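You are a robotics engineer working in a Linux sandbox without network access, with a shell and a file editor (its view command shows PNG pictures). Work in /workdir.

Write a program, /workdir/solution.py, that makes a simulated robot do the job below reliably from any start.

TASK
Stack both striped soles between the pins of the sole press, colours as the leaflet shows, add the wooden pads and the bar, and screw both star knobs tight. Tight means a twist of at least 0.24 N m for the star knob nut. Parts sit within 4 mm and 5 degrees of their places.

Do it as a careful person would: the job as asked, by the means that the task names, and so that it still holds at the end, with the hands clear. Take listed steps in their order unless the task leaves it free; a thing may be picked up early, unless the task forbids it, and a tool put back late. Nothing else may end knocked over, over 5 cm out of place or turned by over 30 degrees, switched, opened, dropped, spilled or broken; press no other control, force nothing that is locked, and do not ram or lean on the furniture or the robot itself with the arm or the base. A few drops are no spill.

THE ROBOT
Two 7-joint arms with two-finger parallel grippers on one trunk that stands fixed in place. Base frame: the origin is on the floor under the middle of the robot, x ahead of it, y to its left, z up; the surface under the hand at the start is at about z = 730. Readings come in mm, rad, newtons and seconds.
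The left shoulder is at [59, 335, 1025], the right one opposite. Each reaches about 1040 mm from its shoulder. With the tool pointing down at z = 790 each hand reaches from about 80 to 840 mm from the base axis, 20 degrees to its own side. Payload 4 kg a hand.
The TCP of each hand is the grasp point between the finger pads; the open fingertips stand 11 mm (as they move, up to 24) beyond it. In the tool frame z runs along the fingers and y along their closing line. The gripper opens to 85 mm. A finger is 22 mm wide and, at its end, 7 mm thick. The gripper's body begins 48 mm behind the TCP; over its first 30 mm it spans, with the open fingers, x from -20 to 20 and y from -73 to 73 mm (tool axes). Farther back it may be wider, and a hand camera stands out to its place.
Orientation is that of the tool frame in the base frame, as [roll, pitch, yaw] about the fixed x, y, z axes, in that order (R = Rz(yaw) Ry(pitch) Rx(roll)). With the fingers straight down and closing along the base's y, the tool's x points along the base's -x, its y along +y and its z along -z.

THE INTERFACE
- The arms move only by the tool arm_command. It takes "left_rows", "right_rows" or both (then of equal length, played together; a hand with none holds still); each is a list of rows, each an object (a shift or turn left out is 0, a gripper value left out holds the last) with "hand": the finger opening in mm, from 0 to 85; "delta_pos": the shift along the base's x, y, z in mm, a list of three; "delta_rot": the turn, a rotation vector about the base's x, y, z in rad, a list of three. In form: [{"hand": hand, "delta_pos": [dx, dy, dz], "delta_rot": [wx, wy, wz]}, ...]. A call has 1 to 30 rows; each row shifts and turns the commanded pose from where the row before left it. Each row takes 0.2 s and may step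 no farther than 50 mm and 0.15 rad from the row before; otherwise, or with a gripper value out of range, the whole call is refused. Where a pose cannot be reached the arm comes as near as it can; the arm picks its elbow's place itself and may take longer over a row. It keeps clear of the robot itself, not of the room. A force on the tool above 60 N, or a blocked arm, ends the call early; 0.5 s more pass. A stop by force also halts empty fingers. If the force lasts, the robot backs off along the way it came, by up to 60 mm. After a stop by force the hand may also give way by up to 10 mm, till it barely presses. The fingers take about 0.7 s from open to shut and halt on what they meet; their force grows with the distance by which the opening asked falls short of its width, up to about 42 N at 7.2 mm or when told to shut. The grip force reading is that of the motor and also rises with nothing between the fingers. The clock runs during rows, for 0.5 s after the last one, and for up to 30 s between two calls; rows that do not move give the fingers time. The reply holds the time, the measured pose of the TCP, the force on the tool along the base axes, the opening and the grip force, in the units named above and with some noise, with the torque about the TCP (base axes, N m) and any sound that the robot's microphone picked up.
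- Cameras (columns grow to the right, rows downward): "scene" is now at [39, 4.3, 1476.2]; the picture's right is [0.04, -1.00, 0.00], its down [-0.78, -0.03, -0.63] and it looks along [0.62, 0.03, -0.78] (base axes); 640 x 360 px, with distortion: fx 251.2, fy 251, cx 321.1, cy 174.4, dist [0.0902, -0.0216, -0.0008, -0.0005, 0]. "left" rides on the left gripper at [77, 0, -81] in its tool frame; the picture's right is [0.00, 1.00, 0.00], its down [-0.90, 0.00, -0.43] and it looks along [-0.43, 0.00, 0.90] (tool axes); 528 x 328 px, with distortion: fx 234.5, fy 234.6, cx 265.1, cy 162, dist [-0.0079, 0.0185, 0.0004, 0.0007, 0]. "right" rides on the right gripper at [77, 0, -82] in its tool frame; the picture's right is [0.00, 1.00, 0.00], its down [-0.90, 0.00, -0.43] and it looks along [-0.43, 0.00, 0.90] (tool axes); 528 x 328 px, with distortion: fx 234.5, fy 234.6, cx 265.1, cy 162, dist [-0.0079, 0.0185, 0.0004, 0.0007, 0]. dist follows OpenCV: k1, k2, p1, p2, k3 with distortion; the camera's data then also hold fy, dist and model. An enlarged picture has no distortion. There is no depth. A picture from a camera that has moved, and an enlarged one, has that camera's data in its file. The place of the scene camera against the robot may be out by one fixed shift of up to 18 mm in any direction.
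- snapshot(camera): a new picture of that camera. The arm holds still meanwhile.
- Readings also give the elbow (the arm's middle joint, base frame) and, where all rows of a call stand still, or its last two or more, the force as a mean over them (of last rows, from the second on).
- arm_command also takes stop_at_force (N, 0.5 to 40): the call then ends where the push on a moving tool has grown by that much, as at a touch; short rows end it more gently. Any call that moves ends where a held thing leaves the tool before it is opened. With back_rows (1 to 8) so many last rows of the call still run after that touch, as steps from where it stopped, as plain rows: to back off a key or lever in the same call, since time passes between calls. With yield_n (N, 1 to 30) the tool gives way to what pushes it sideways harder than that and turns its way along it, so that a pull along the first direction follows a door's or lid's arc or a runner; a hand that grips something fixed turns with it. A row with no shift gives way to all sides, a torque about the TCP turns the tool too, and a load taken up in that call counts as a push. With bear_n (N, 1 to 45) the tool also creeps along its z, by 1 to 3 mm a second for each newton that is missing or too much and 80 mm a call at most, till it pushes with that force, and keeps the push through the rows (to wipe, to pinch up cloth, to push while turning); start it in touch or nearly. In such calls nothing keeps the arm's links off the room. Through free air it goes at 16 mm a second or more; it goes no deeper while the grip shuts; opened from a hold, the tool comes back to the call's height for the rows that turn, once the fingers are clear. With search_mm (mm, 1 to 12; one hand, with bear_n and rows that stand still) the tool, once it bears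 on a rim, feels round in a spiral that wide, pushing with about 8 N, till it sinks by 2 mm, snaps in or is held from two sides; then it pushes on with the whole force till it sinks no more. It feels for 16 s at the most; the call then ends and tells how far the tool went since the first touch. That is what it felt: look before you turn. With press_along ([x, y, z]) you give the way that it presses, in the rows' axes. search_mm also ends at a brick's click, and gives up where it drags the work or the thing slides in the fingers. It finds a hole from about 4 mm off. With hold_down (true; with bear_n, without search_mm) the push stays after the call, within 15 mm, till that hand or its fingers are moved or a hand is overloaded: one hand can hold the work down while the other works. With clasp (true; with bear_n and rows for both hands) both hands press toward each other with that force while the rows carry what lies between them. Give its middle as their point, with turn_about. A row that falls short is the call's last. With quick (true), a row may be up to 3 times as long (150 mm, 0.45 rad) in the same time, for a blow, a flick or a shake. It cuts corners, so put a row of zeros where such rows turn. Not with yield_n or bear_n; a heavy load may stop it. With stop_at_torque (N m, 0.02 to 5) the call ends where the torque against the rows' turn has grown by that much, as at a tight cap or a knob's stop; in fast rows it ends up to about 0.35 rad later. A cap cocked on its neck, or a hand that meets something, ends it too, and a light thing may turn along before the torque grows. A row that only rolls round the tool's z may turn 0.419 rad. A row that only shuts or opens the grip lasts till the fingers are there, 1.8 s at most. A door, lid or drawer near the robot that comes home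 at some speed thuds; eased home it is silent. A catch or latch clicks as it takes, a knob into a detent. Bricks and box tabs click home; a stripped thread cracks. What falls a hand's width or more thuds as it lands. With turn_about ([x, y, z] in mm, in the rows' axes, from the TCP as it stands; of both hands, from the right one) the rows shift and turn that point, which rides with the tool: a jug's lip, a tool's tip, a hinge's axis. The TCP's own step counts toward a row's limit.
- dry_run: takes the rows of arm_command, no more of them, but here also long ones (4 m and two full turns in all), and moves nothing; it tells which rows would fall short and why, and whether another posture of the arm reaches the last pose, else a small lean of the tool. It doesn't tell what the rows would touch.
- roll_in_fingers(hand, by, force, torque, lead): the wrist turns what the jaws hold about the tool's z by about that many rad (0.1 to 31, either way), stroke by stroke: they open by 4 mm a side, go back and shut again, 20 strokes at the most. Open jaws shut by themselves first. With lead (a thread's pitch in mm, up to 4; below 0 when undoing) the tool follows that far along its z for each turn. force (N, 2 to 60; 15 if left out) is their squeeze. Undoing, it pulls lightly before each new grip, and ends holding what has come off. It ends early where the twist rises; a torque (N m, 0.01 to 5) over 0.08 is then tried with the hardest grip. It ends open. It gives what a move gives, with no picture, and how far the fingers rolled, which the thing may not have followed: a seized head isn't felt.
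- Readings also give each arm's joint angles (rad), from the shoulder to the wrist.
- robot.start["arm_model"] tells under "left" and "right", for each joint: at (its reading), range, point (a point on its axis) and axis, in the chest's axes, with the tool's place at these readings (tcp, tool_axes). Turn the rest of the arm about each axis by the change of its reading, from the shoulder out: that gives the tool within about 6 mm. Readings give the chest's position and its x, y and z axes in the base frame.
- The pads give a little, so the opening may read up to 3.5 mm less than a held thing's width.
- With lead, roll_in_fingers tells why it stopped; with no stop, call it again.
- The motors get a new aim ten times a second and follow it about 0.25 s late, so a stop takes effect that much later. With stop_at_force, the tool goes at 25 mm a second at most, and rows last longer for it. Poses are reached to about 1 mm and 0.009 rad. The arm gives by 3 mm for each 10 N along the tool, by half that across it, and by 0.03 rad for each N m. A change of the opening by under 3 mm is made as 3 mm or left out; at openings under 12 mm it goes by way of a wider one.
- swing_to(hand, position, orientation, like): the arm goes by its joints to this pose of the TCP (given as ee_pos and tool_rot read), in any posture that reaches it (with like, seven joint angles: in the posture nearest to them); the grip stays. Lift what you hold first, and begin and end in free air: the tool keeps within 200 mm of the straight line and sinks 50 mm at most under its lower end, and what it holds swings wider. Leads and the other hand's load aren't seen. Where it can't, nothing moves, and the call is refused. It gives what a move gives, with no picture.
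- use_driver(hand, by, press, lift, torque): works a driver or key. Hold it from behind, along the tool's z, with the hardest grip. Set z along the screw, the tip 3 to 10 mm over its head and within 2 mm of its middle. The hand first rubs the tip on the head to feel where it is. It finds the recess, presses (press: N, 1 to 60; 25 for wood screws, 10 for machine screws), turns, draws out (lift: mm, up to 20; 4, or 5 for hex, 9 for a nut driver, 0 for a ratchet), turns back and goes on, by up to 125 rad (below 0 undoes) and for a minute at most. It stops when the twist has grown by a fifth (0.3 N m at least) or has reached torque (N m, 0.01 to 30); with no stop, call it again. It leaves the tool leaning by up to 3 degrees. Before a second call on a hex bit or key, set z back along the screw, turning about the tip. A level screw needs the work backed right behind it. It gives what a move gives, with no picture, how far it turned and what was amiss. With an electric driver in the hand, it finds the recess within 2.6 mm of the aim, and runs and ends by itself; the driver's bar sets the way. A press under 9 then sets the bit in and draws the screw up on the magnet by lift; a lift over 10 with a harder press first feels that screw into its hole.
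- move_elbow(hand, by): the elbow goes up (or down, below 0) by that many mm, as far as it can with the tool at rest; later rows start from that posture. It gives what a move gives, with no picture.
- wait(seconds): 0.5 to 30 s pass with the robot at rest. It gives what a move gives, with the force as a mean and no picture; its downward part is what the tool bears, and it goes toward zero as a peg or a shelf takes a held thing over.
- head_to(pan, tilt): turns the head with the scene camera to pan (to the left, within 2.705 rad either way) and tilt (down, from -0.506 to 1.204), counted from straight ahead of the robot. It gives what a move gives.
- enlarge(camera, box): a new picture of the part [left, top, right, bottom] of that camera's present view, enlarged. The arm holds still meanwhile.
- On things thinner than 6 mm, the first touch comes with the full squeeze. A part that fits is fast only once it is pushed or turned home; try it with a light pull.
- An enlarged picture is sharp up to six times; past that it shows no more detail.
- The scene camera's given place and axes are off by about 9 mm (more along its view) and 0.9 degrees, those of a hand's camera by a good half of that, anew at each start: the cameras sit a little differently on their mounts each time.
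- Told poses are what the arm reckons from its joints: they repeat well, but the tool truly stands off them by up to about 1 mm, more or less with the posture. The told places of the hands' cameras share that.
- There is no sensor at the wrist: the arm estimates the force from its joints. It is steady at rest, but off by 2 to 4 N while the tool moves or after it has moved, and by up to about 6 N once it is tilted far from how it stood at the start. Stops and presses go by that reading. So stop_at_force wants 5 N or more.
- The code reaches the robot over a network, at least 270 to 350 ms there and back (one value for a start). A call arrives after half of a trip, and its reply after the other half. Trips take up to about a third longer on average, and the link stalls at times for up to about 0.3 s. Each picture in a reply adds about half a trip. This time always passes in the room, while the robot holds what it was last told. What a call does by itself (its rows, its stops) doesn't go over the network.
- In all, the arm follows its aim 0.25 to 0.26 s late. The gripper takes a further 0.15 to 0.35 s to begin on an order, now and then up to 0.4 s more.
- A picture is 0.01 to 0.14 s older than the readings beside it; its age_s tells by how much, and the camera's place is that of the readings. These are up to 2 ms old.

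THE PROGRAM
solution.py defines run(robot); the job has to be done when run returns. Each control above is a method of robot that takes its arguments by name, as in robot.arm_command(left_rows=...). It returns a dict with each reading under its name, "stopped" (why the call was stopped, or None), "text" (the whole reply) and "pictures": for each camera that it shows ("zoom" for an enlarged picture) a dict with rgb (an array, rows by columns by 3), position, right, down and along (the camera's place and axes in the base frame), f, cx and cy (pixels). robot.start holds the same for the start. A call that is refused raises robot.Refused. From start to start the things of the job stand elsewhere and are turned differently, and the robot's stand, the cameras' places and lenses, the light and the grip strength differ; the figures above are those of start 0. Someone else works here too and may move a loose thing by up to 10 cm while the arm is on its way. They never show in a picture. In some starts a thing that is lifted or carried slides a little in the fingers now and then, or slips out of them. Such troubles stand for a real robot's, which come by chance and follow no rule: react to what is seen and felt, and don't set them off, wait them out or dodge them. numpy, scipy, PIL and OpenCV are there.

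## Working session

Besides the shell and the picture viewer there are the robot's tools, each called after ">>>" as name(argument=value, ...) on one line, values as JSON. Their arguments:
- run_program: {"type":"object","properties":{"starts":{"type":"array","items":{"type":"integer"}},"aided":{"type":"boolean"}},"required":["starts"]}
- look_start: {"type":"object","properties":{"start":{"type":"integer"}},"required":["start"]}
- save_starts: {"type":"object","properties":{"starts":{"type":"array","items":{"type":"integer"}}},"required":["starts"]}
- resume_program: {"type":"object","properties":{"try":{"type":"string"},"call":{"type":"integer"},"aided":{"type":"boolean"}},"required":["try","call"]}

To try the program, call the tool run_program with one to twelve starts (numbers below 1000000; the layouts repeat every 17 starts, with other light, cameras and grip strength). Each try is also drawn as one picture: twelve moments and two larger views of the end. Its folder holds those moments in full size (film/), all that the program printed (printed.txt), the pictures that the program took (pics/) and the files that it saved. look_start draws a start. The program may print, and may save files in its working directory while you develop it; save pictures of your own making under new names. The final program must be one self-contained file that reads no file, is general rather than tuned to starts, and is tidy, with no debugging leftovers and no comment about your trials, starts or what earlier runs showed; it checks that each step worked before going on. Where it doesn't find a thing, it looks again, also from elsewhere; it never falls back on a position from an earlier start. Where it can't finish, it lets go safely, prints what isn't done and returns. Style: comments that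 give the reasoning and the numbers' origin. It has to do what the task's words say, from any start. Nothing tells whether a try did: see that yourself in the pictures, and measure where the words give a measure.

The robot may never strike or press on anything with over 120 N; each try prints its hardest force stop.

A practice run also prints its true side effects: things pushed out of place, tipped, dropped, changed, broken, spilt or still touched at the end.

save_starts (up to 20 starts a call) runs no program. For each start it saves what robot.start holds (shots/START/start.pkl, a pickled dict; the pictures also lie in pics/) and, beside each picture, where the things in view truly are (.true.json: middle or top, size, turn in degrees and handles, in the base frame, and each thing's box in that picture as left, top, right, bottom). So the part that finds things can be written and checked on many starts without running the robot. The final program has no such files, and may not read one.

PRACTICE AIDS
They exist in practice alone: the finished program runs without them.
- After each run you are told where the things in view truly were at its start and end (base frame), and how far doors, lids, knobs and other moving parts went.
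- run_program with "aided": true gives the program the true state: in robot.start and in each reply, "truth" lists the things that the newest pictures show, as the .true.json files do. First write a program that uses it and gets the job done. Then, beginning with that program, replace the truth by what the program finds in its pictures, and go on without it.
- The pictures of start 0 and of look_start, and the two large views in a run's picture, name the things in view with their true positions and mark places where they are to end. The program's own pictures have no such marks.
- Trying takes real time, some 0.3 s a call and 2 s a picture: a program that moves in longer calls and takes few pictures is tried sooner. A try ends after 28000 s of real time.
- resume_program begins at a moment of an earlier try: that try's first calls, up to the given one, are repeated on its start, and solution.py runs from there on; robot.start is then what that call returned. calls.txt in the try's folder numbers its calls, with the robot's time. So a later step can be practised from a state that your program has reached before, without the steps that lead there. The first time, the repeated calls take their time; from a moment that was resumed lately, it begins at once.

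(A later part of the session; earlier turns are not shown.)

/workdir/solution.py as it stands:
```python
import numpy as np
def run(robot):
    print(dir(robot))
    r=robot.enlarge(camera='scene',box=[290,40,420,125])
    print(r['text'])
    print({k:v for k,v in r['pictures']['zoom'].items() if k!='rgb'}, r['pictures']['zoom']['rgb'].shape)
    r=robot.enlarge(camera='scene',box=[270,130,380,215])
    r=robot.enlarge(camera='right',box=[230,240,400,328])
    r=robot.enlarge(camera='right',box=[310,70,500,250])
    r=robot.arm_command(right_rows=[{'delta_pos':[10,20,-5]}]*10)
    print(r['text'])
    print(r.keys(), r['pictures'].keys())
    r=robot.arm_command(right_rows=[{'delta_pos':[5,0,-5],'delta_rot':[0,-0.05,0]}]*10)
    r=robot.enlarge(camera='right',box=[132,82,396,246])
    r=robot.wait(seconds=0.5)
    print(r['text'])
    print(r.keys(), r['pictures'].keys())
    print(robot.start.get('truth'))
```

View /workdir/runs/003_start0/film.png

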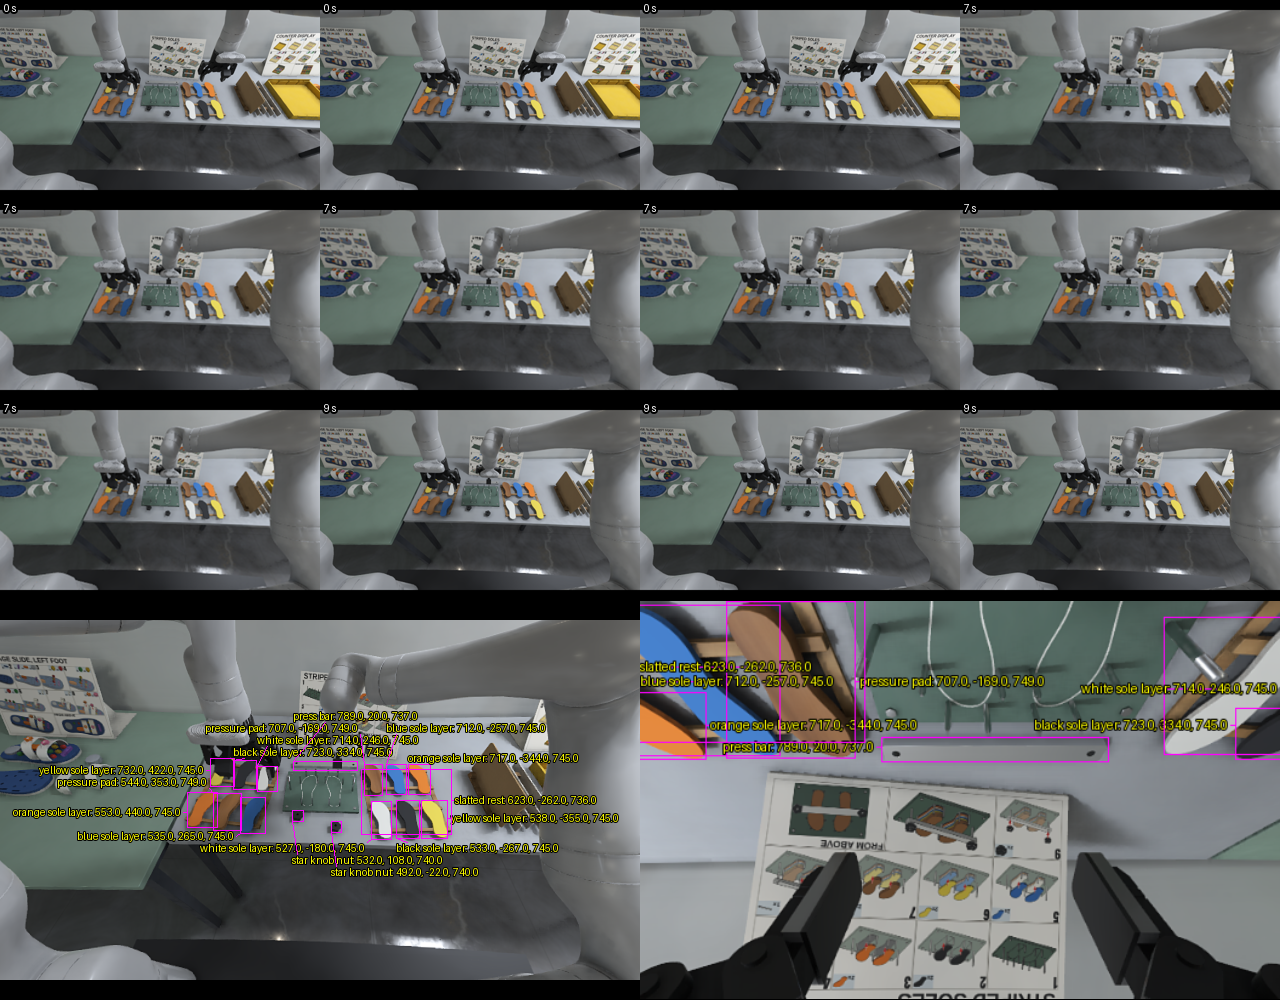

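View /workdir/runs/003_start0/pics/001_zoom.png

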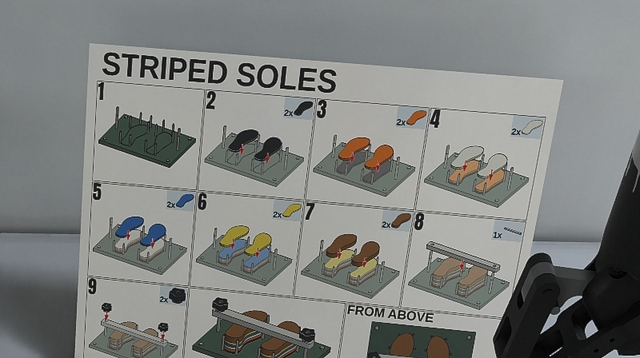

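View /workdir/runs/003_start0/pics/002_zoom.png

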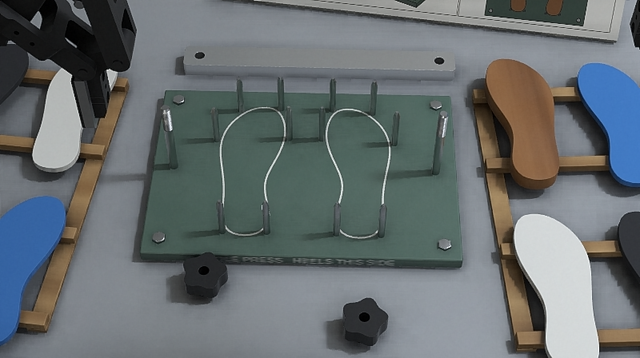

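View /workdir/runs/003_start0/pics/004_zoom.png

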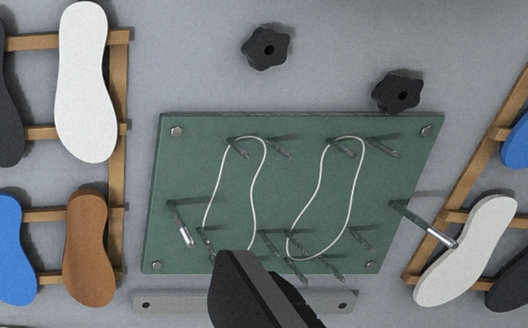

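View /workdir/runs/003_start0/pics/008_zoom.png

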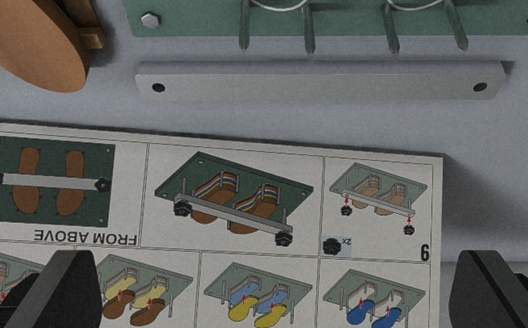

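```bash
cd /workdir; python3 -c "
import cv2,numpy as np
ims=[]
cen={0:(232,72),1:(210,72),2:(192,66),3:(160,55),4:(213,62),5:(232,25),6:(198,52),7:(208,72),8:(212,62),9:(200,72),10:(188,70),11:(155,75),12:(100,115),13:(218,78),14:(205,80),15:(215,62),16:(165,58)}
for i in range(17):
    im=cv2.imread(f'shots/{i}/pics/000_scene.png')
    im=cv2.copyMakeBorder(im,20,0,0,0,0)
    x,y=cen[i];x+=120;y+=40
    im=cv2.resize(im[y-45:y+45,x-65:x+65],None,fx=3,fy=3,interpolation=cv2.INTER_CUBIC)
    cv2.putText(im,str(i),(5,20),0,0.7,(0,0,255),2)
    ims.append(im)
ims+= [ims[0]*0]*3
cv2.imwrite('tmp/all.png',np.vstack([np.hstack(ims[i*4:i*4+4]) for i in range(5)]))
"
```

```text
(no output)
```

View /workdir/tmp/all.png

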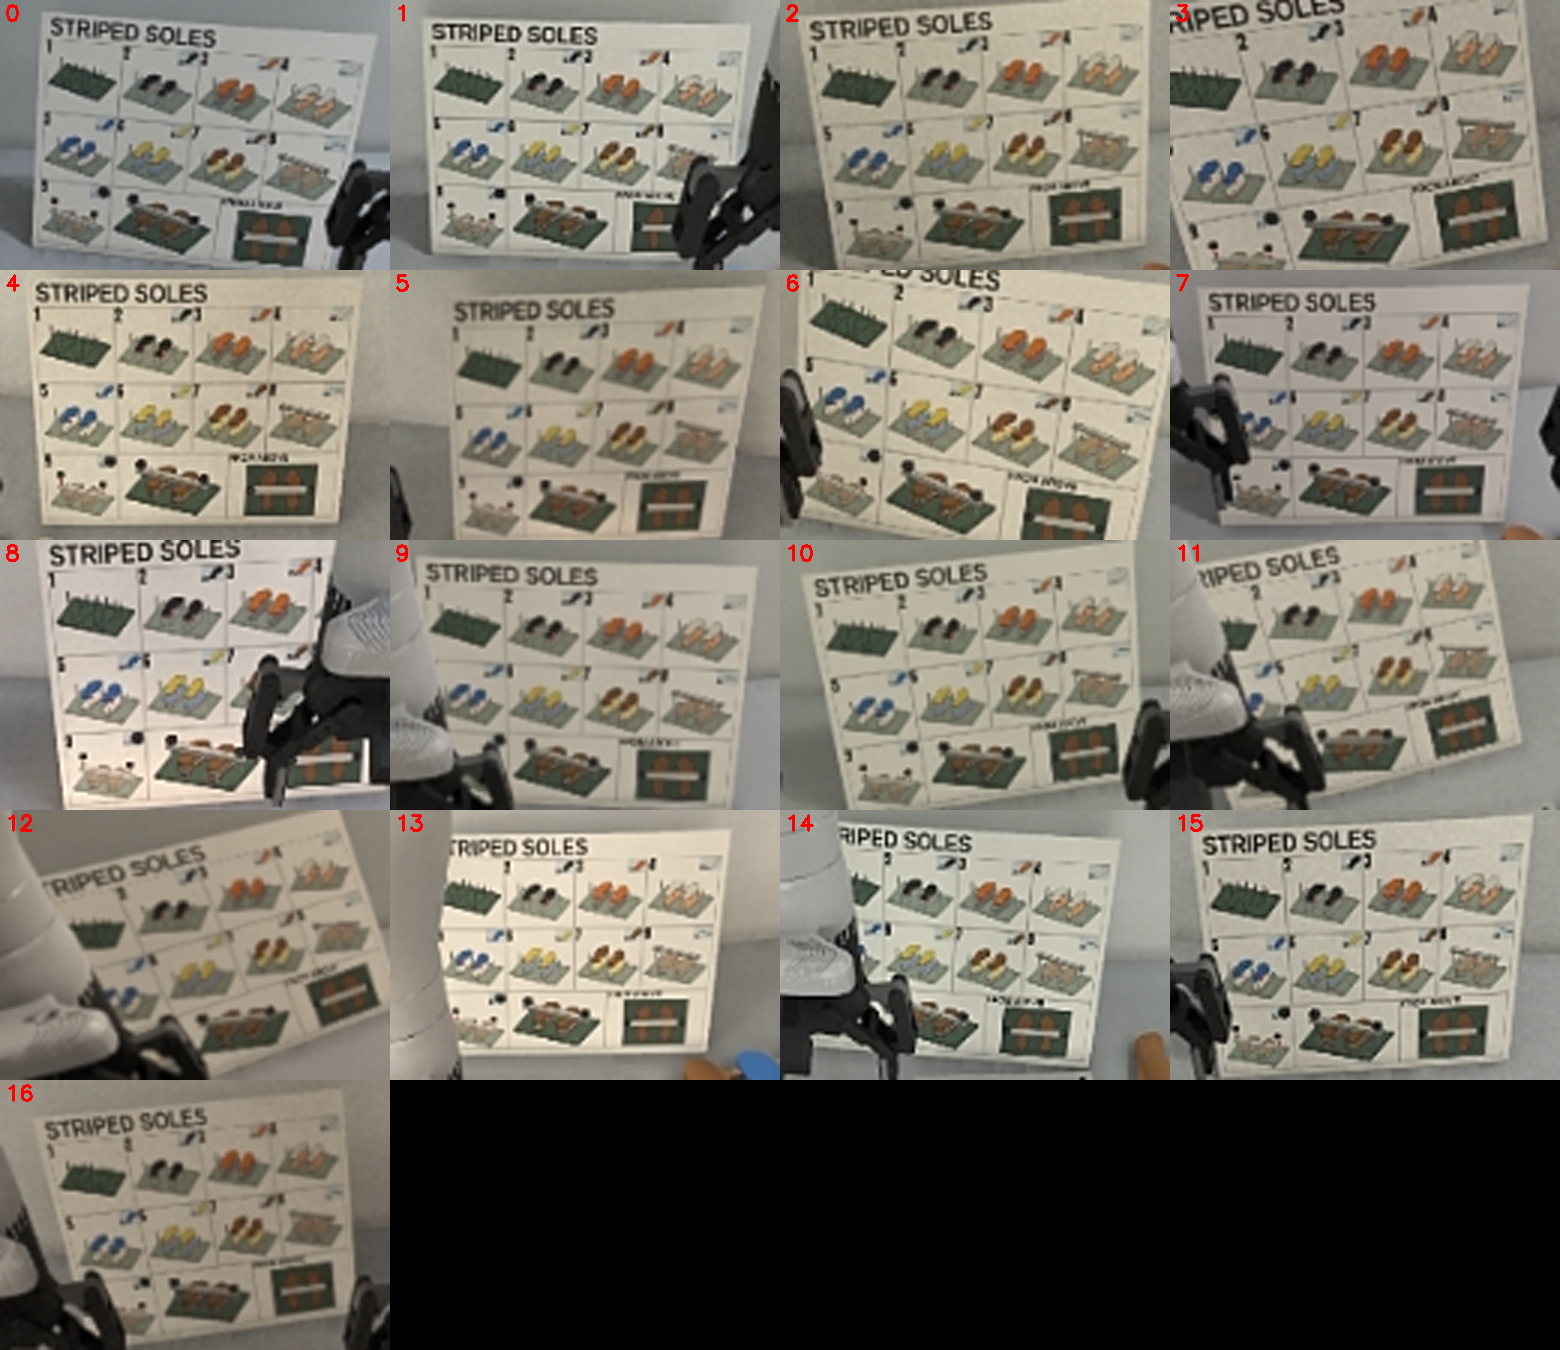

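```bash
cd /workdir; cat > tmp/truth.py <<'EOF'
import json,pickle,glob
def truth(i):
    T={}
    for c in ['scene','left','right']:
        for t in json.load(open(f'/workdir/shots/{i}/pics/000_{c}.true.json'))['things']:
            T[(t['name'],tuple(t['centre']))]=t
    return list(T.values())
if __name__=='__main__':
  for i in range(17):
    print(i,' | '.join(f"{t['name'][:3]} {t['centre'][0]:.0f},{t['centre'][1]:.0f},{t['centre'][2]:.0f} {t.get('yaw'):.0f}/{t['tilt']}" for t in truth(i) if 'layer' in t['name'] or 'pad' in t['name']))
  print(set(t['name'] for i in range(17) for t in truth(i)))
EOF
python3 tmp/truth.py
```

```text
0 bla 723,334,745 84/180 | ora 553,440,745 84/180 | whi 714,246,745 84/180 | blu 535,265,745 84/180 | yel 732,422,745 84/180 | pre 544,353,749 84/180 | bla 533,-267,745 -87/0 | ora 717,-344,745 -87/0 | whi 527,-180,745 -87/0 | blu 712,-257,745 -87/0 | yel 538,-355,745 -87/0 | pre 707,-169,749 -87/0
1 bla 772,235,745 82/180 | ora 605,346,745 82/180 | whi 760,148,745 82/180 | blu 582,172,745 82/180 | yel 784,322,745 82/180 | pre 594,259,749 82/180 | bla 546,-394,745 -81/0 | ora 737,-455,745 -81/0 | whi 533,-307,745 -81/0 | blu 724,-368,745 -81/0 | yel 559,-481,745 -81/0 | pre 711,-280,749 -81/0
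2 bla 671,278,745 89/180 | ora 493,370,745 89/180 | whi 669,190,745 89/180 | blu 489,194,745 89/180 | yel 673,366,745 89/180 | pre 491,282,749 89/180 | bla 502,-336,745 -95/0 | ora 673,-440,745 -95/0 | whi 510,-248,745 -95/0 | blu 681,-352,745 -95/0 | yel 494,-423,745 -95/0 | pre 689,-264,749 -95/0
3 bla 666,221,745 84/180 | ora 496,327,745 84/180 | whi 657,133,745 84/180 | blu 478,151,745 84/180 | yel 675,308,745 84/180 | pre 487,239,749 84/180 | bla 493,-410,745 -83/0 | ora 682,-475,745 -83/0 | whi 482,-322,745 -83/0 | blu 672,-388,745 -83/0 | yel 504,-497,745 -83/0 | pre 661,-300,749 -83/0
4 bla 726,336,745 84/180 | ora 557,443,745 84/180 | whi 716,248,745 84/180 | blu 537,269,745 84/180 | yel 736,423,745 84/180 | pre 547,356,749 84/180 | bla 543,-303,745 -82/0 | ora 734,-364,745 -82/0 | whi 531,-216,745 -82/0 | blu 722,-277,745 -82/0 | yel 556,-390,745 -82/0 | pre 709,-190,749 -82/0
5 bla 755,349,745 85/180 | ora 583,452,745 85/180 | whi 747,261,745 85/180 | blu 568,277,745 85/180 | yel 762,437,745 85/180 | pre 575,364,749 85/180 | bla 576,-282,745 -80/0 | ora 769,-338,745 -80/0 | whi 561,-195,745 -80/0 | blu 754,-251,745 -80/0 | yel 592,-369,745 -80/0 | pre 736,-142,749 101/0
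6 bla 672,359,745 91/180 | ora 491,445,745 91/180 | whi 673,271,745 91/180 | blu 493,269,745 91/180 | yel 671,447,745 91/180 | pre 492,357,749 91/180 | bla 575,-291,745 -81/0 | ora 766,-351,745 -81/0 | whi 562,-204,745 -81/0 | blu 753,-264,745 -81/0 | yel 588,-378,745 -81/0 | pre 740,-177,749 -81/0
7 bla 633,175,745 88/180 | ora 456,269,745 88/180 | whi 629,87,745 88/180 | blu 450,93,745 88/180 | yel 636,263,745 88/180 | pre 453,181,749 88/180 | bla 441,-429,745 -90/0 | ora 620,-518,745 -90/0 | whi 441,-341,745 -90/0 | blu 621,-430,745 -90/0 | yel 440,-517,745 -90/0 | pre 621,-342,749 -90/0
8 bla 703,415,745 87/180 | ora 527,511,745 87/180 | whi 699,327,745 87/180 | blu 519,335,745 87/180 | yel 707,502,745 87/180 | pre 523,423,749 87/180 | bla 464,-236,745 -95/0 | ora 636,-341,745 -95/0 | whi 473,-149,745 -95/0 | blu 644,-253,745 -95/0 | yel 456,-324,745 -95/0 | pre 652,-165,749 -95/0
9 bla 696,195,745 85/180 | ora 525,299,745 85/180 | whi 688,107,745 85/180 | blu 509,124,745 85/180 | yel 704,282,745 85/180 | pre 517,211,749 85/180 | bla 519,-439,745 -79/0 | ora 712,-492,745 -79/0 | whi 502,-352,745 -79/0 | blu 695,-405,745 -79/0 | yel 535,-525,745 -79/0 | pre 679,-319,749 -79/0
10 bla 728,305,745 87/180 | ora 553,404,745 87/180 | whi 723,217,745 87/180 | blu 543,228,745 87/180 | yel 733,393,745 87/180 | pre 548,316,749 87/180 | bla 561,-352,745 -77/0 | ora 756,-396,745 -77/0 | whi 541,-266,745 -77/0 | blu 736,-311,745 -77/0 | yel 581,-437,745 -77/0 | pre 716,-225,749 -77/0
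11 bla 710,182,745 87/180 | ora 534,278,745 87/180 | whi 706,94,745 87/180 | blu 527,102,745 87/180 | yel 714,269,745 87/180 | pre 530,190,749 87/180 | bla 529,-441,745 -80/0 | ora 722,-496,745 -80/0 | whi 514,-355,745 -80/0 | blu 706,-409,745 -80/0 | yel 545,-528,745 -80/0 | pre 691,-323,749 -80/0
12 bla 702,180,745 88/180 | ora 526,275,745 88/180 | whi 698,92,745 88/180 | blu 518,99,745 88/180 | yel 706,268,745 88/180 | pre 522,187,749 88/180 | bla 526,-449,745 -91/0 | ora 705,-540,745 -91/0 | whi 527,-361,745 -91/0 | blu 706,-452,745 -91/0 | yel 525,-537,745 -91/0 | pre 707,-364,749 -91/0
13 bla 697,213,745 91/180 | ora 515,297,745 91/180 | whi 700,125,745 91/180 | blu 520,121,745 91/180 | yel 695,301,745 91/180 | pre 517,209,749 91/180 | bla 496,-466,745 -82/0 | ora 686,-530,745 -82/0 | whi 484,-379,745 -82/0 | blu 674,-442,745 -82/0 | yel 507,-553,745 -82/0 | pre 662,-355,749 -82/0
14 bla 629,261,745 88/180 | ora 452,354,745 88/180 | whi 626,173,745 88/180 | blu 447,178,745 88/180 | yel 632,348,745 88/180 | pre 449,266,749 88/180 | bla 537,-328,745 -101/0 | ora 698,-447,745 -101/0 | whi 553,-241,745 -101/0 | blu 714,-361,745 -101/0 | yel 521,-414,745 -101/0 | pre 757,-234,748 96/18
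15 bla 611,322,745 92/180 | ora 428,404,745 92/180 | whi 614,234,745 92/180 | blu 434,228,745 92/180 | yel 608,410,745 92/180 | pre 431,316,749 92/180 | bla 437,-354,745 -91/0 | ora 615,-445,745 -91/0 | whi 439,-266,745 -91/0 | blu 617,-357,745 -91/0 | yel 436,-442,745 -91/0 | pre 619,-269,749 -91/0
16 bla 720,269,745 88/180 | ora 543,364,745 88/180 | whi 716,181,745 88/180 | blu 537,188,745 88/180 | yel 723,357,745 88/180 | pre 540,276,749 88/180 | bla 559,-366,745 -79/0 | ora 752,-418,745 -79/0 | whi 542,-280,745 -79/0 | blu 735,-332,745 -79/0 | yel 575,-453,745 -79/0 | pre 718,-246,749 -79/0
{'white sole layer', 'pressure pad', 'orange sole layer', 'star knob nut', 'slatted rest', 'blue sole layer', 'yellow sole layer', 'press bar', 'black sole layer'}
```

```bash
cd /workdir; mkdir -p dev; cat > dev/base0.py <<'EOF'
import numpy as np, pickle
from scipy.spatial.transform import Rotation as Rot
DOWN=np.diag([-1.,1.,-1.])
def Rz(a): return Rot.from_rotvec([0,0,a]).as_matrix()
def Ry(a): return Rot.from_rotvec([0,a,0]).as_matrix()
def Rx(a): return Rot.from_rotvec([a,0,0]).as_matrix()
class B:
    def __init__(s,robot):
        s.robot=robot; s.r=robot.start; s.log=[]
    def pose(s,h): return np.array(s.r[h+'_ee_pos']), Rot.from_euler('xyz',s.r[h+'_tool_rot']).as_matrix()
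    def move(s,h,p,R=None,step=30,hand=None,**kw):
        p0,R0=s.pose(h)
        if R is None: R=R0
        d=np.array(p,float)-p0; w=Rot.from_matrix(R@R0.T).as_rotvec()
        n=max(1,int(np.ceil(max(np.linalg.norm(d)/step,np.linalg.norm(w)/0.13))))
        row={'delta_pos':(d/n).tolist(),'delta_rot':(w/n).tolist()}
        if hand is not None: row['hand']=hand
        rows=[row]*n+[{}]
        while rows:
            s.r=s.robot.arm_command(**{h+'_rows':rows[:30]},**kw); rows=rows[30:]
            if s.r['stopped']: print('STOP',s.r['stopped']); break
        e=s.pose(h)[0]-p
        print(h,'moved to',np.round(p,1),'err',e.round(1),'F',s.r[h+'_force'],s.r[h+'_joint angles'])
    def grip(s,h,g):
        s.r=s.robot.arm_command(**{h+'_rows':[{'hand':g}]})
        print('grip',g,s.r[h+'_finger_gap'],s.r[h+'_finger_force'])
    def pic(s,h,box=None,tag=''):
        r=s.robot.snapshot(camera=h) if box is None else s.robot.enlarge(camera=h,box=[float(b) for b in box])
        pic=r['pictures'][h if box is None else 'zoom']
        s.log.append(dict(tag=tag,h=h,pic=pic,r={k:v for k,v in s.r.items() if k!='pictures'},keys={k:v for k,v in r.items() if k!='pictures'}))
        return pic
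    def aim(s,h,target,R,dist):
        "put the camera dist from target, looking at it"
        along=R@np.array([-0.43,0,0.903]); cam=np.array(target)-along*dist
        s.move(h,cam-R@np.array([77,0,-81.]),R)
    def save(s,name): pickle.dump(s.log,open(name,'wb'))
EOF
cat dev/base0.py > solution.py; cat >> solution.py <<'EOF'
def run(robot):
    b=B(robot); h='right'
    b.move('left',[420,380,1060])
    b.grip(h,85)
    C=np.array([650,20,742.])
    for yaw,pitch,roll,dist in [(0,0.44,0,260),(0,0,0,260),(0.7,0.2,0,260),(-0.7,0.2,0,260),(1.5,0.0,0,260),(0,-0.4,0,260),(1.5,-0.5,0,280),(0.7,-0.5,0,280)]:
        R=Rz(yaw)@Ry(pitch)@DOWN
        b.aim(h,C,R,dist)
        b.pic(h)
        b.pic(h,[132,82,396,246])
    b.save('cal0.pkl')
EOF
```

```text
(no output)
```

>>> run_program(starts=[0])

```text
start 0: the program ran to its end; ended at 34 s after 26 calls; force stops 0; side effects: none; picture: runs/004_start0/film.png
truly, at the start (base frame, mm): black sole layer middle [723.0, 334.0, 745.0], turned 84.0 degrees; orange sole layer middle [553.0, 440.0, 745.0], turned 84.0 degrees; white sole layer middle [714.0, 246.0, 745.0], turned 84.0 degrees; blue sole layer middle [535.0, 265.0, 745.0], turned 84.0 degrees; yellow sole layer middle [732.0, 422.0, 745.0], turned 84.0 degrees; pressure pad middle [544.0, 353.0, 749.0], turned 84.0 degrees; black sole layer middle [533.0, -267.0, 745.0], turned -87.0 degrees; orange sole layer middle [717.0, -344.0, 745.0], turned -87.0 degrees; white sole layer middle [527.0, -180.0, 745.0], turned -87.0 degrees; blue sole layer middle [712.0, -257.0, 745.0], turned -87.0 degrees; yellow sole layer middle [538.0, -355.0, 745.0], turned -87.0 degrees; pressure pad middle [707.0, -169.0, 749.0], turned -87.0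 degrees; press bar middle [789.0, 20.0, 737.0], turned -90.0 degrees; star knob nut middle [532.0, 108.0, 740.0], turned 135.0 degrees; star knob nut middle [492.0, -22.0, 740.0], turned 129.0 degrees; slatted rest middle [623.0, -262.0, 736.0], turned -87.0 degrees
truly, at the end (base frame, mm): black sole layer middle [723.0, 334.0, 745.0], turned 84.0 degrees; orange sole layer middle [553.0, 440.0, 745.0], turned 84.0 degrees; white sole layer middle [714.0, 246.0, 745.0], turned 84.0 degrees; blue sole layer middle [535.0, 265.0, 745.0], turned 84.0 degrees; yellow sole layer middle [732.0, 422.0, 745.0], turned 84.0 degrees; pressure pad middle [544.0, 353.0, 749.0], turned 84.0 degrees; black sole layer middle [533.0, -267.0, 745.0], turned -87.0 degrees; orange sole layer middle [717.0, -344.0, 745.0], turned -87.0 degrees; white sole layer middle [527.0, -180.0, 745.0], turned -87.0 degrees; blue sole layer middle [712.0, -257.0, 745.0], turned -87.0 degrees; yellow sole layer middle [538.0, -355.0, 745.0], turned -87.0 degrees; pressure pad middle [707.0, -169.0, 749.0], turned -87.0 degrees; press bar middle [789.0, 20.0, 737.0], turned -90.0 degrees; star knob nut middle [532.0, 108.0, 740.0], turned 135.0 degrees; star knob nut middle [492.0, -22.0, 740.0], turned 129.0 degrees; slatted rest middle [623.0, -262.0, 736.0], turned -87.0 degrees
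left moved to [ 420  380 1060] err [0.  0.6 0. ] F [0.3, 0.6, -0.2] [-0.909, 0.246, -0.96, 1.644, 0.204, 1.358, 3.063]
grip 85 85.0 0.1
right moved to [684.  20. 896.] err [-64.9 -84.1  53.9] F [-1.0, 0.3, -0.7] [0.358, 1.225, -0.586, 0.131, 0.426, 2.063, 2.655]
right moved to [615.2  20.  895.8] err [-0.4 -0.2  0.9] F [-0.5, 0.1, -1.1] [0.384, 1.026, -0.567, 0.777, 0.487, 1.433, 2.375]
right moved to [647.3  17.7 899.6] err [-12.1   1.4  -1.2] F [-0.2, 0.1, -0.4] [0.539, 1.318, -0.559, 0.038, 0.557, 1.92, 3.032]
right moved to [647.3  22.3 899.6] err [-10.4  -3.2  -1.3] F [-0.3, 0.8, -0.5] [0.518, 1.323, -0.38, 0.017, 0.326, 1.927, 2.735]
right moved to [647.5 -14.7 895.8] err [-7.2 17.1  1.7] F [0.0, -0.2, -2.3] [0.344, 1.37, -1.787, 0.45, 1.648, 1.915, 3.061]
right moved to [558.1  20.  870.1] err [-0.2 -0.2 -0.1] F [1.0, 0.5, -1.4] [0.145, 1.08, -1.258, 1.529, 1.468, 1.316, 1.511]
right moved to [ 641.5 -100.2  872. ] err [-21.   31.1  -0.8] F [-0.4, -0.7, -1.0] [-0.335, 1.491, -1.81, 1.513, 1.527, 1.34, 3.06]
right moved to [557.9 -57.6 872. ] err [0.2 0.  1. ] F [1.2, 1.1, -1.0] [-0.314, 1.319, -1.658, 1.864, 1.703, 1.264, 2.217]
```

```bash
cd /workdir; python3 -c "
import cv2,numpy as np
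a=[cv2.resize(cv2.imread(f'shots/{i}/pics/000_right.png'),None,fx=1.5,fy=1.5) for i in (5,14)]
cv2.imwrite('tmp/all.png',np.hstack(a))
"
```

```text
(no output)
```

View /workdir/tmp/all.png

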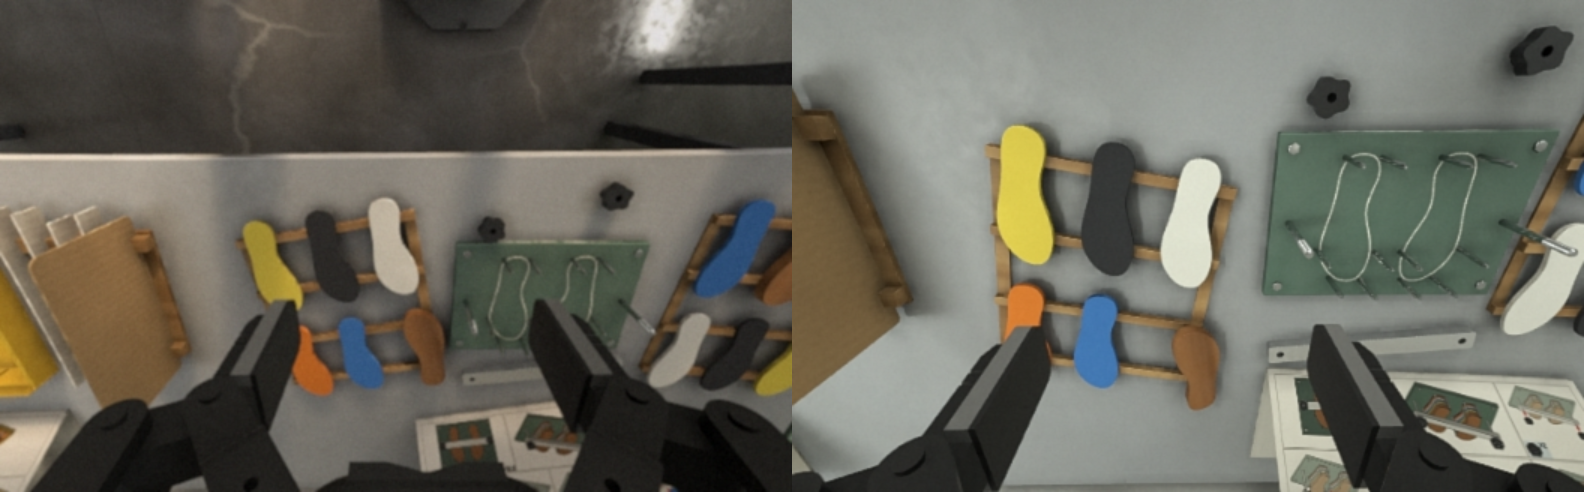

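```bash
cd /workdir; ls runs/004_start0 runs/004_start0/pics | head -60; python3 -c "
import cv2,numpy as np,glob
f=sorted(glob.glob('runs/004_start0/pics/*.png'))[3:]
a=[cv2.imread(x) for x in f]
a=a[0::2]+[a[0]*0]
cv2.imwrite('tmp/all.png',np.vstack([np.hstack(a[i*3:i*3+3]) for i in range(3)]))
"
```

```text
runs/004_start0:
cal0.pkl
calls.txt
film
film.png
pics
printed.txt
solution.py

runs/004_start0/pics:
000_left.json
000_left.png
000_right.json
000_right.png
000_scene.json
000_scene.png
005_right.json
005_right.png
006_zoom.json
006_zoom.png
008_right.json
008_right.png
009_zoom.json
009_zoom.png
012_right.json
012_right.png
013_zoom.json
013_zoom.png
016_right.json
016_right.png
017_zoom.json
017_zoom.png
019_right.json
019_right.png
020_zoom.json
020_zoom.png
023_right.json
023_right.png
024_zoom.json
024_zoom.png
027_right.json
027_right.png
028_zoom.json
028_zoom.png
030_right.json
030_right.png
031_zoom.json
031_zoom.png
```

View /workdir/tmp/all.png

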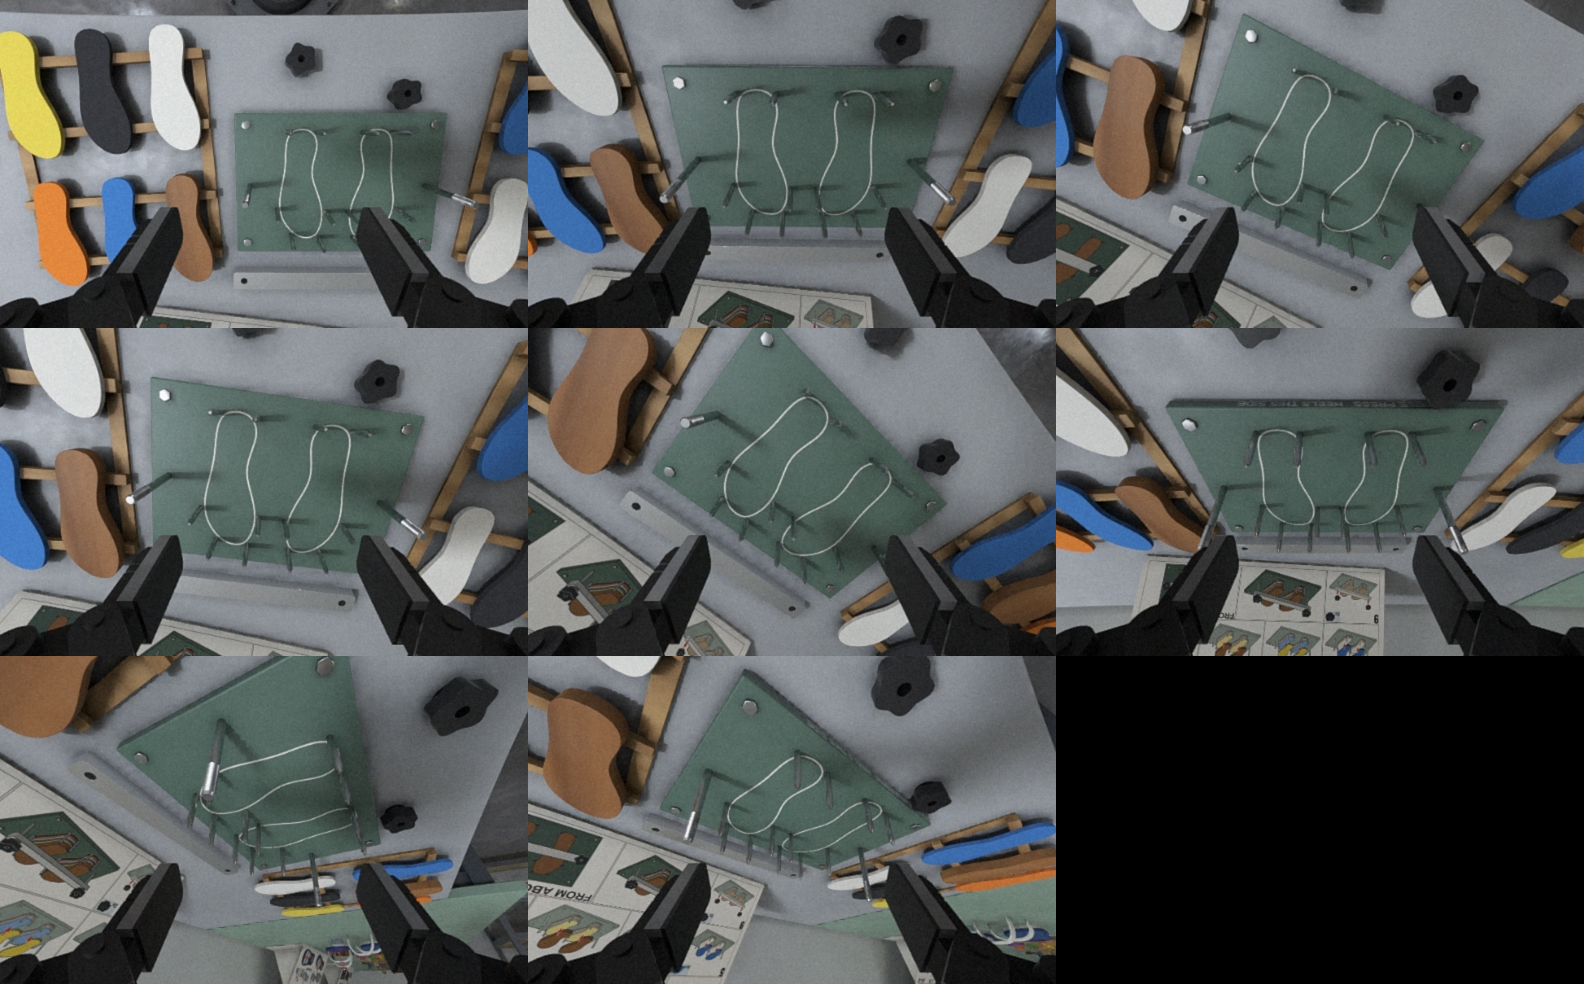

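```bash
cd /workdir; cat dev/base0.py > solution.py; cat >> solution.py <<'EOF'
def run(robot):
    b=B(robot); h='right'
    b.move('left',[420,420,1060])
    b.grip(h,85)
    C=np.array([655,20,742.])
    def view(C,yaw,tilt,dist,boxes=([132,82,396,246],),roll=0,tag=''):
        R=Rx(roll)@Ry(-tilt)@Rz(yaw)@DOWN
        b.aim(h,C,R,dist)
        b.pic(h,[0,0,528,328],tag)
        for bx in boxes: b.pic(h,bx,tag)
    quad=[[110,50,286,160],[242,50,418,160],[110,140,286,250],[242,140,418,250]]
    view(C,0,0,250,quad,tag='press')
    view(C,0,0.5,250,quad,tag='press')
    view(C,0.8,0.2,250,roll=0.1,tag='press')
    view(C,1.57,0.2,250,roll=0.0,tag='press')
    view(C,2.3,0.3,250,roll=0.2,tag='press')
    view(C,3.14,0.44,250,quad,tag='press')
    view(C,3.14,0.3,280,tag='press')
    view(C,3.14,0.9,250,quad,tag='press')
    view(C,3.9,0.44,250,tag='press')
    view(C,4.71,0.3,250,roll=0.44,tag='press')
    view([780,20,744],3.14,0.7,260,quad,tag='bar')
    view([492,-22,750],3.14,0.44,190,[[220,135,308,190]],tag='knob')
    view([492,-22,750],3.14,1.2,190,[[220,135,308,190]],tag='knob')
    b.move(h,[492,-100,900],Rz(3.14)@DOWN)
    view([527,-180,748],3.14,0.44,200,tag='white')
    view([527,-180,748],1.57,0.0,200,tag='white')
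    view([527,-180,748],1.57,0.0,200,roll=0.44,tag='white')
    view([533,-267,748],1.57,0.0,200,roll=0.44,tag='black')
    view([538,-355,748],1.57,0.0,200,roll=0.44,tag='yellow')
    view([707,-169,756],3.14,0.44,220,tag='pad')
    view([620,-262,748],3.14,0.44,330,tag='rest')
    # touch the table
    b.move(h,[450,-90,850],Rz(3.14)@DOWN)
    for g in (85,60,40,26,10):
        b.move(h,[450,-80,765],Rz(1.57)@DOWN,hand=g)
        b.r=robot.wait(seconds=1)
        b.pic(h,[0,0,528,328],'finger')
        b.r=robot.arm_command(right_rows=[{'delta_pos':[0,0,-1.0]}]*28,stop_at_force=6)
        print(g,b.r['stopped'],b.r['right_ee_pos'],b.r['right_force'],b.r['right_finger_gap'])
        b.r=robot.wait(seconds=0.5)
        print(g,b.r['right_ee_pos'],b.r['right_mean force'])
    b.move(h,[450,-80,900])
    b.save('cal0.pkl')
EOF
```

```text
(no output)
```

>>> run_program(starts=[0])

```text
start 0: the program ran to its end; ended at 132 s after 105 calls; force stops 0; side effects: none; picture: runs/005_start0/film.png
truly, at the start (base frame, mm): black sole layer middle [723.0, 334.0, 745.0], turned 84.0 degrees; orange sole layer middle [553.0, 440.0, 745.0], turned 84.0 degrees; white sole layer middle [714.0, 246.0, 745.0], turned 84.0 degrees; blue sole layer middle [535.0, 265.0, 745.0], turned 84.0 degrees; yellow sole layer middle [732.0, 422.0, 745.0], turned 84.0 degrees; pressure pad middle [544.0, 353.0, 749.0], turned 84.0 degrees; black sole layer middle [533.0, -267.0, 745.0], turned -87.0 degrees; orange sole layer middle [717.0, -344.0, 745.0], turned -87.0 degrees; white sole layer middle [527.0, -180.0, 745.0], turned -87.0 degrees; blue sole layer middle [712.0, -257.0, 745.0], turned -87.0 degrees; yellow sole layer middle [538.0, -355.0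, 745.0], turned -87.0 degrees; pressure pad middle [707.0, -169.0, 749.0], turned -87.0 degrees; press bar middle [789.0, 20.0, 737.0], turned -90.0 degrees; star knob nut middle [532.0, 108.0, 740.0], turned 135.0 degrees; star knob nut middle [492.0, -22.0, 740.0], turned 129.0 degrees; slatted rest middle [623.0, -262.0, 736.0], turned -87.0 degrees
truly, at the end (base frame, mm): black sole layer middle [723.0, 334.0, 745.0], turned 84.0 degrees; orange sole layer middle [553.0, 440.0, 745.0], turned 84.0 degrees; white sole layer middle [714.0, 246.0, 745.0], turned 84.0 degrees; blue sole layer middle [535.0, 265.0, 745.0], turned 84.0 degrees; yellow sole layer middle [732.0, 422.0, 745.0], turned 84.0 degrees; pressure pad middle [544.0, 353.0, 749.0], turned 84.0 degrees; black sole layer middle [533.0, -267.0, 745.0], turned -87.0 degrees; orange sole layer middle [717.0, -344.0, 745.0], turned -87.0 degrees; white sole layer middle [527.0, -180.0, 745.0], turned -87.0 degrees; blue sole layer middle [712.0, -257.0, 745.0], turned -87.0 degrees; yellow sole layer middle [538.0, -355.0, 745.0], turned -87.0 degrees; pressure pad middle [707.0, -169.0, 749.0], turned -87.0 degrees; press bar middle [789.0, 20.0, 737.0], turned -90.0 degrees; star knob nut middle [532.0, 108.0, 740.0], turned 135.0 degrees; star knob nut middle [492.0, -22.0, 740.0], turned 129.0 degrees; slatted rest middle [623.0, -262.0, 736.0], turned -87.0 degrees
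to [ 538.  -405.6  834.3] err [ 0.1  0.1 -0.2] F [0.0, -0.2, -2.1] [-1.025, 1.297, -1.436, 1.527, 0.878, 1.269, -1.951]
right moved to [ 672.8 -169.   869.9] err [-0.   0.6  0.5] F [0.0, -0.4, -1.2] [-0.304, 1.133, -1.335, 1.559, 1.552, 1.204, -1.279]
right moved to [ 586.3 -262.1  972. ] err [-0.1 -0.6 -0.4] F [0.1, 1.2, -1.2] [-0.658, 0.927, -1.59, 1.787, 1.342, 1.272, -1.183]
right moved to [450 -90 850] err [0.2 0.6 0.3] F [0.0, 0.0, -0.3] [-0.15, 1.096, -1.403, 1.724, 1.119, 1.354, -1.491]
right moved to [450 -80 765] err [ 0.8 -0.6 -0.1] F [-0.7, -0.2, -1.4] [-0.002, 1.018, -0.972, 1.773, 1.037, 0.958, -2.995]
85 stopped in row 28 (right hand): the force on the tool changed by as much as was asked; the commanded pose now lies on the row's line, as far along as the tool got [450.7, -80.0, 740.6] [-0.3, 0.6, 0.5] 85.0
85 [450.7, -80.0, 740.6] [-0.5, 1.0, 0.99]
right moved to [450 -80 765] err [-0.7 -0.5 -0.7] F [0.0, 1.0, -2.0] [0.19, 0.848, -0.592, 1.778, 0.675, 0.73, -2.719]
60 stopped in row 19 (right hand): the force on the tool changed by as much as was asked; the commanded pose now lies on the row's line, as far along as the tool got [450.4, -80.5, 748.9] [-0.4, -0.5, -0.5] 60.5
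60 [450.4, -80.6, 748.9] [-0.33, -0.4, -0.3]
right moved to [450 -80 765] err [-0.3  0.2 -0.3] F [-0.2, -0.4, -1.6] [0.199, 0.843, -0.581, 1.78, 0.665, 0.724, -2.71]
40 stopped in row 15 (right hand): the force on the tool changed by as much as was asked; the commanded pose now lies on the row's line, as far along as the tool got [449.5, -79.4, 752.5] [-0.6, -0.3, 0.3] 40.6
40 [449.5, -79.5, 752.5] [-0.6, -0.37, 0.34]
right moved to [450 -80 765] err [ 0.2 -0.1 -0.2] F [0.3, -0.2, -1.2] [0.202, 0.843, -0.574, 1.777, 0.654, 0.723, -2.7]
26 stopped in row 13 (right hand): the force on the tool changed by as much as was asked; the commanded pose now lies on the row's line, as far along as the tool got [449.9, -80.0, 753.9] [0.6, 0.1, 1.5] 26.5
26 [449.8, -80.1, 753.9] [0.72, 0.18, 1.6]
right moved to [450 -80 765] err [ 0.3 -0.1 -0.3] F [-1.0, 0.6, -1.3] [0.206, 0.84, -0.565, 1.777, 0.646, 0.719, -2.693]
10 stopped in row 13 (right hand): the force on the tool changed by as much as was asked; the commanded pose now lies on the row's line, as far along as the tool got [450.4, -80.0, 754.3] [-0.6, 0.2, 0.0] 10.5
10 [450.5, -79.9, 754.3] [-0.54, 0.4, -0.14]
right moved to [450 -80 900] err [-1.  -0.3  0. ] F [-0.5, 0.3, -2.2] [0.112, 0.628, -0.717, 1.658, 0.463, 1.033, -2.545]
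```

```bash
cd /workdir; head -30 runs/005_start0/printed.txt; python3 -c "
import cv2,numpy as np,pickle
L=pickle.load(open('runs/005_start0/cal0.pkl','rb'))
a=[]
for i,l in enumerate(L):
    im=cv2.resize(l['pic']['rgb'][:,:,::-1],(396,246),interpolation=cv2.INTER_AREA); cv2.putText(im,str(i)+l['tag'],(5,20),0,0.7,(0,0,255),2);a.append(im)
print(len(a))
a+=[a[0]*0]*30
for k in range(3):
  cv2.imwrite(f'tmp/all{k}.png',np.vstack([np.hstack(a[k*20+i*4:k*20+i*4+4]) for i in range(5)]))
"
```

```text
left moved to [ 420  420 1060] err [-0.1  0.9  0. ] F [0.9, 0.1, -0.7] [-1.105, 0.335, -1.15, 1.62, 0.309, 1.389, 3.06]
grip 85 85.0 0.2
right moved to [624.5  20.  886.8] err [ 0.1 -0.3  0. ] F [-0.3, 0.2, -2.1] [0.34, 1.1, -0.754, 0.723, 0.656, 1.484, 2.325]
right moved to [558.8  20.  854.4] err [ 0.4 -0.4  0.4] F [0.8, 0.7, -2.0] [0.548, 0.742, -0.38, 1.632, 1.049, 0.712, 1.557]
right moved to [605.4 -15.5 876.8] err [-0.4  0.  -0.9] F [-0.1, 0.1, -0.9] [0.119, 0.911, -0.838, 1.316, 0.808, 1.012, 2.878]
right moved to [626.2 -10.5 883.9] err [-10.7  -2.6  -3.7] F [-0.5, 2.1, 0.2] [0.051, 1.381, -1.73, 1.211, 1.618, 1.681, 3.063]
right moved to [631.6 -31.  878.9] err [-16.1  17.9   1.5] F [-0.6, 2.1, 0.1] [0.051, 1.379, -1.73, 1.211, 1.618, 1.681, 3.063]
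right moved to [620.9  20.  886. ] err [ -5.4 -33.1  -5.6] F [-0.5, 2.2, 0.0] [0.051, 1.379, -1.73, 1.211, 1.618, 1.681, 3.063]
right moved to [645.7  19.9 919. ] err [-30.2 -33.  -38.6] F [-0.6, 2.1, 0.1] [0.051, 1.379, -1.73, 1.211, 1.618, 1.681, 3.063]
right moved to [560.6  20.  855.9] err [ 54.9 -33.1  24.5] F [-0.5, 2.2, 0.1] [0.051, 1.379, -1.73, 1.211, 1.618, 1.681, 3.063]
right moved to [613.4  41.  882.4] err [  1.  -52.9  -2.1] F [-0.2, 1.6, -1.4] [0.051, 1.389, -1.745, 1.225, 1.639, 1.689, 3.061]
right moved to [612.3 -11.3 880.1] err [-0.5 -0.6 -0.5] F [0.2, -1.0, -0.9] [-0.218, 1.524, -1.861, 1.592, 1.737, 1.375, 0.12]
right moved to [707.5  19.9 884. ] err [-0.  -0.1  0.6] F [-2.4, 0.6, -2.2] [0.138, 1.524, -1.775, 1.326, 2.271, 1.665, -1.36]
right moved to [457.7 -22.  833.9] err [-0.1  0.8  0.5] F [0.7, -0.7, -0.5] [0.098, 1.33, -1.583, 1.946, 1.744, 1.693, -2.023]
right moved to [409.3 -22.  787.2] err [-0.7  0.3  0.1] F [1.5, -0.4, -2.0] [0.773, 1.398, -0.803, 2.204, 2.032, 2.051, -3.058]
right moved to [ 492 -100  900] err [0.  0.8 0. ] F [1.2, 0.2, -1.8] [-0.175, 1.058, -1.44, 1.553, 1.054, 1.464, -1.326]
right moved to [ 492.7 -180.   841.9] err [ 0.2 -0.6  0.4] F [2.2, 2.2, -1.0] [-0.349, 0.934, -1.292, 2.161, 1.621, 1.091, -1.838]
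right moved to [ 527.  -189.   847.6] err [-0.5  0.7 -0.4] F [-1.8, 1.0, -1.0] [-0.328, 1.007, -1.203, 1.618, 0.986, 1.239, -2.651]
right moved to [ 527.  -230.6  834.3] err [ 0.3 -0.   0. ] F [-0.4, 1.6, -0.6] [-0.752, 1.21, -1.382, 1.726, 0.915, 1.011, -2.347]
right moved to [ 533.  -317.6  834.3] err [-0.7 -0.3  0.3] F [0.1, 0.5, -0.4] [-0.911, 1.258, -1.424, 1.656, 0.899, 1.138, -2.157]
right moved to [ 538.  -405.6  834.3] err [ 0.1  0.1 -0.2] F [0.0, -0.2, -2.1] [-1.025, 1.297, -1.436, 1.527, 0.878, 1.269, -1.951]
right moved to [ 672.8 -169.   869.9] err [-0.   0.6  0.5] F [0.0, -0.4, -1.2] [-0.304, 1.133, -1.335, 1.559, 1.552, 1.204, -1.279]
right moved to [ 586.3 -262.1  972. ] err [-0.1 -0.6 -0.4] F [0.1, 1.2, -1.2] [-0.658, 0.927, -1.59, 1.787, 1.342, 1.272, -1.183]
right moved to [450 -90 850] err [0.2 0.6 0.3] F [0.0, 0.0, -0.3] [-0.15, 1.096, -1.403, 1.724, 1.119, 1.354, -1.491]
right moved to [450 -80 765] err [ 0.8 -0.6 -0.1] F [-0.7, -0.2, -1.4] [-0.002, 1.018, -0.972, 1.773, 1.037, 0.958, -2.995]
85 stopped in row 28 (right hand): the force on the tool changed by as much as was asked; the commanded pose now lies on the row's line, as far along as the tool got [450.7, -80.0, 740.6] [-0.3, 0.6, 0.5] 85.0
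85 [450.7, -80.0, 740.6] [-0.5, 1.0, 0.99]
right moved to [450 -80 765] err [-0.7 -0.5 -0.7] F [0.0, 1.0, -2.0] [0.19, 0.848, -0.592, 1.778, 0.675, 0.73, -2.719]
60 stopped in row 19 (right hand): the force on the tool changed by as much as was asked; the commanded pose now lies on the row's line, as far along as the tool got [450.4, -80.5, 748.9] [-0.4, -0.5, -0.5] 60.5
60 [450.4, -80.6, 748.9] [-0.33, -0.4, -0.3]
60
```

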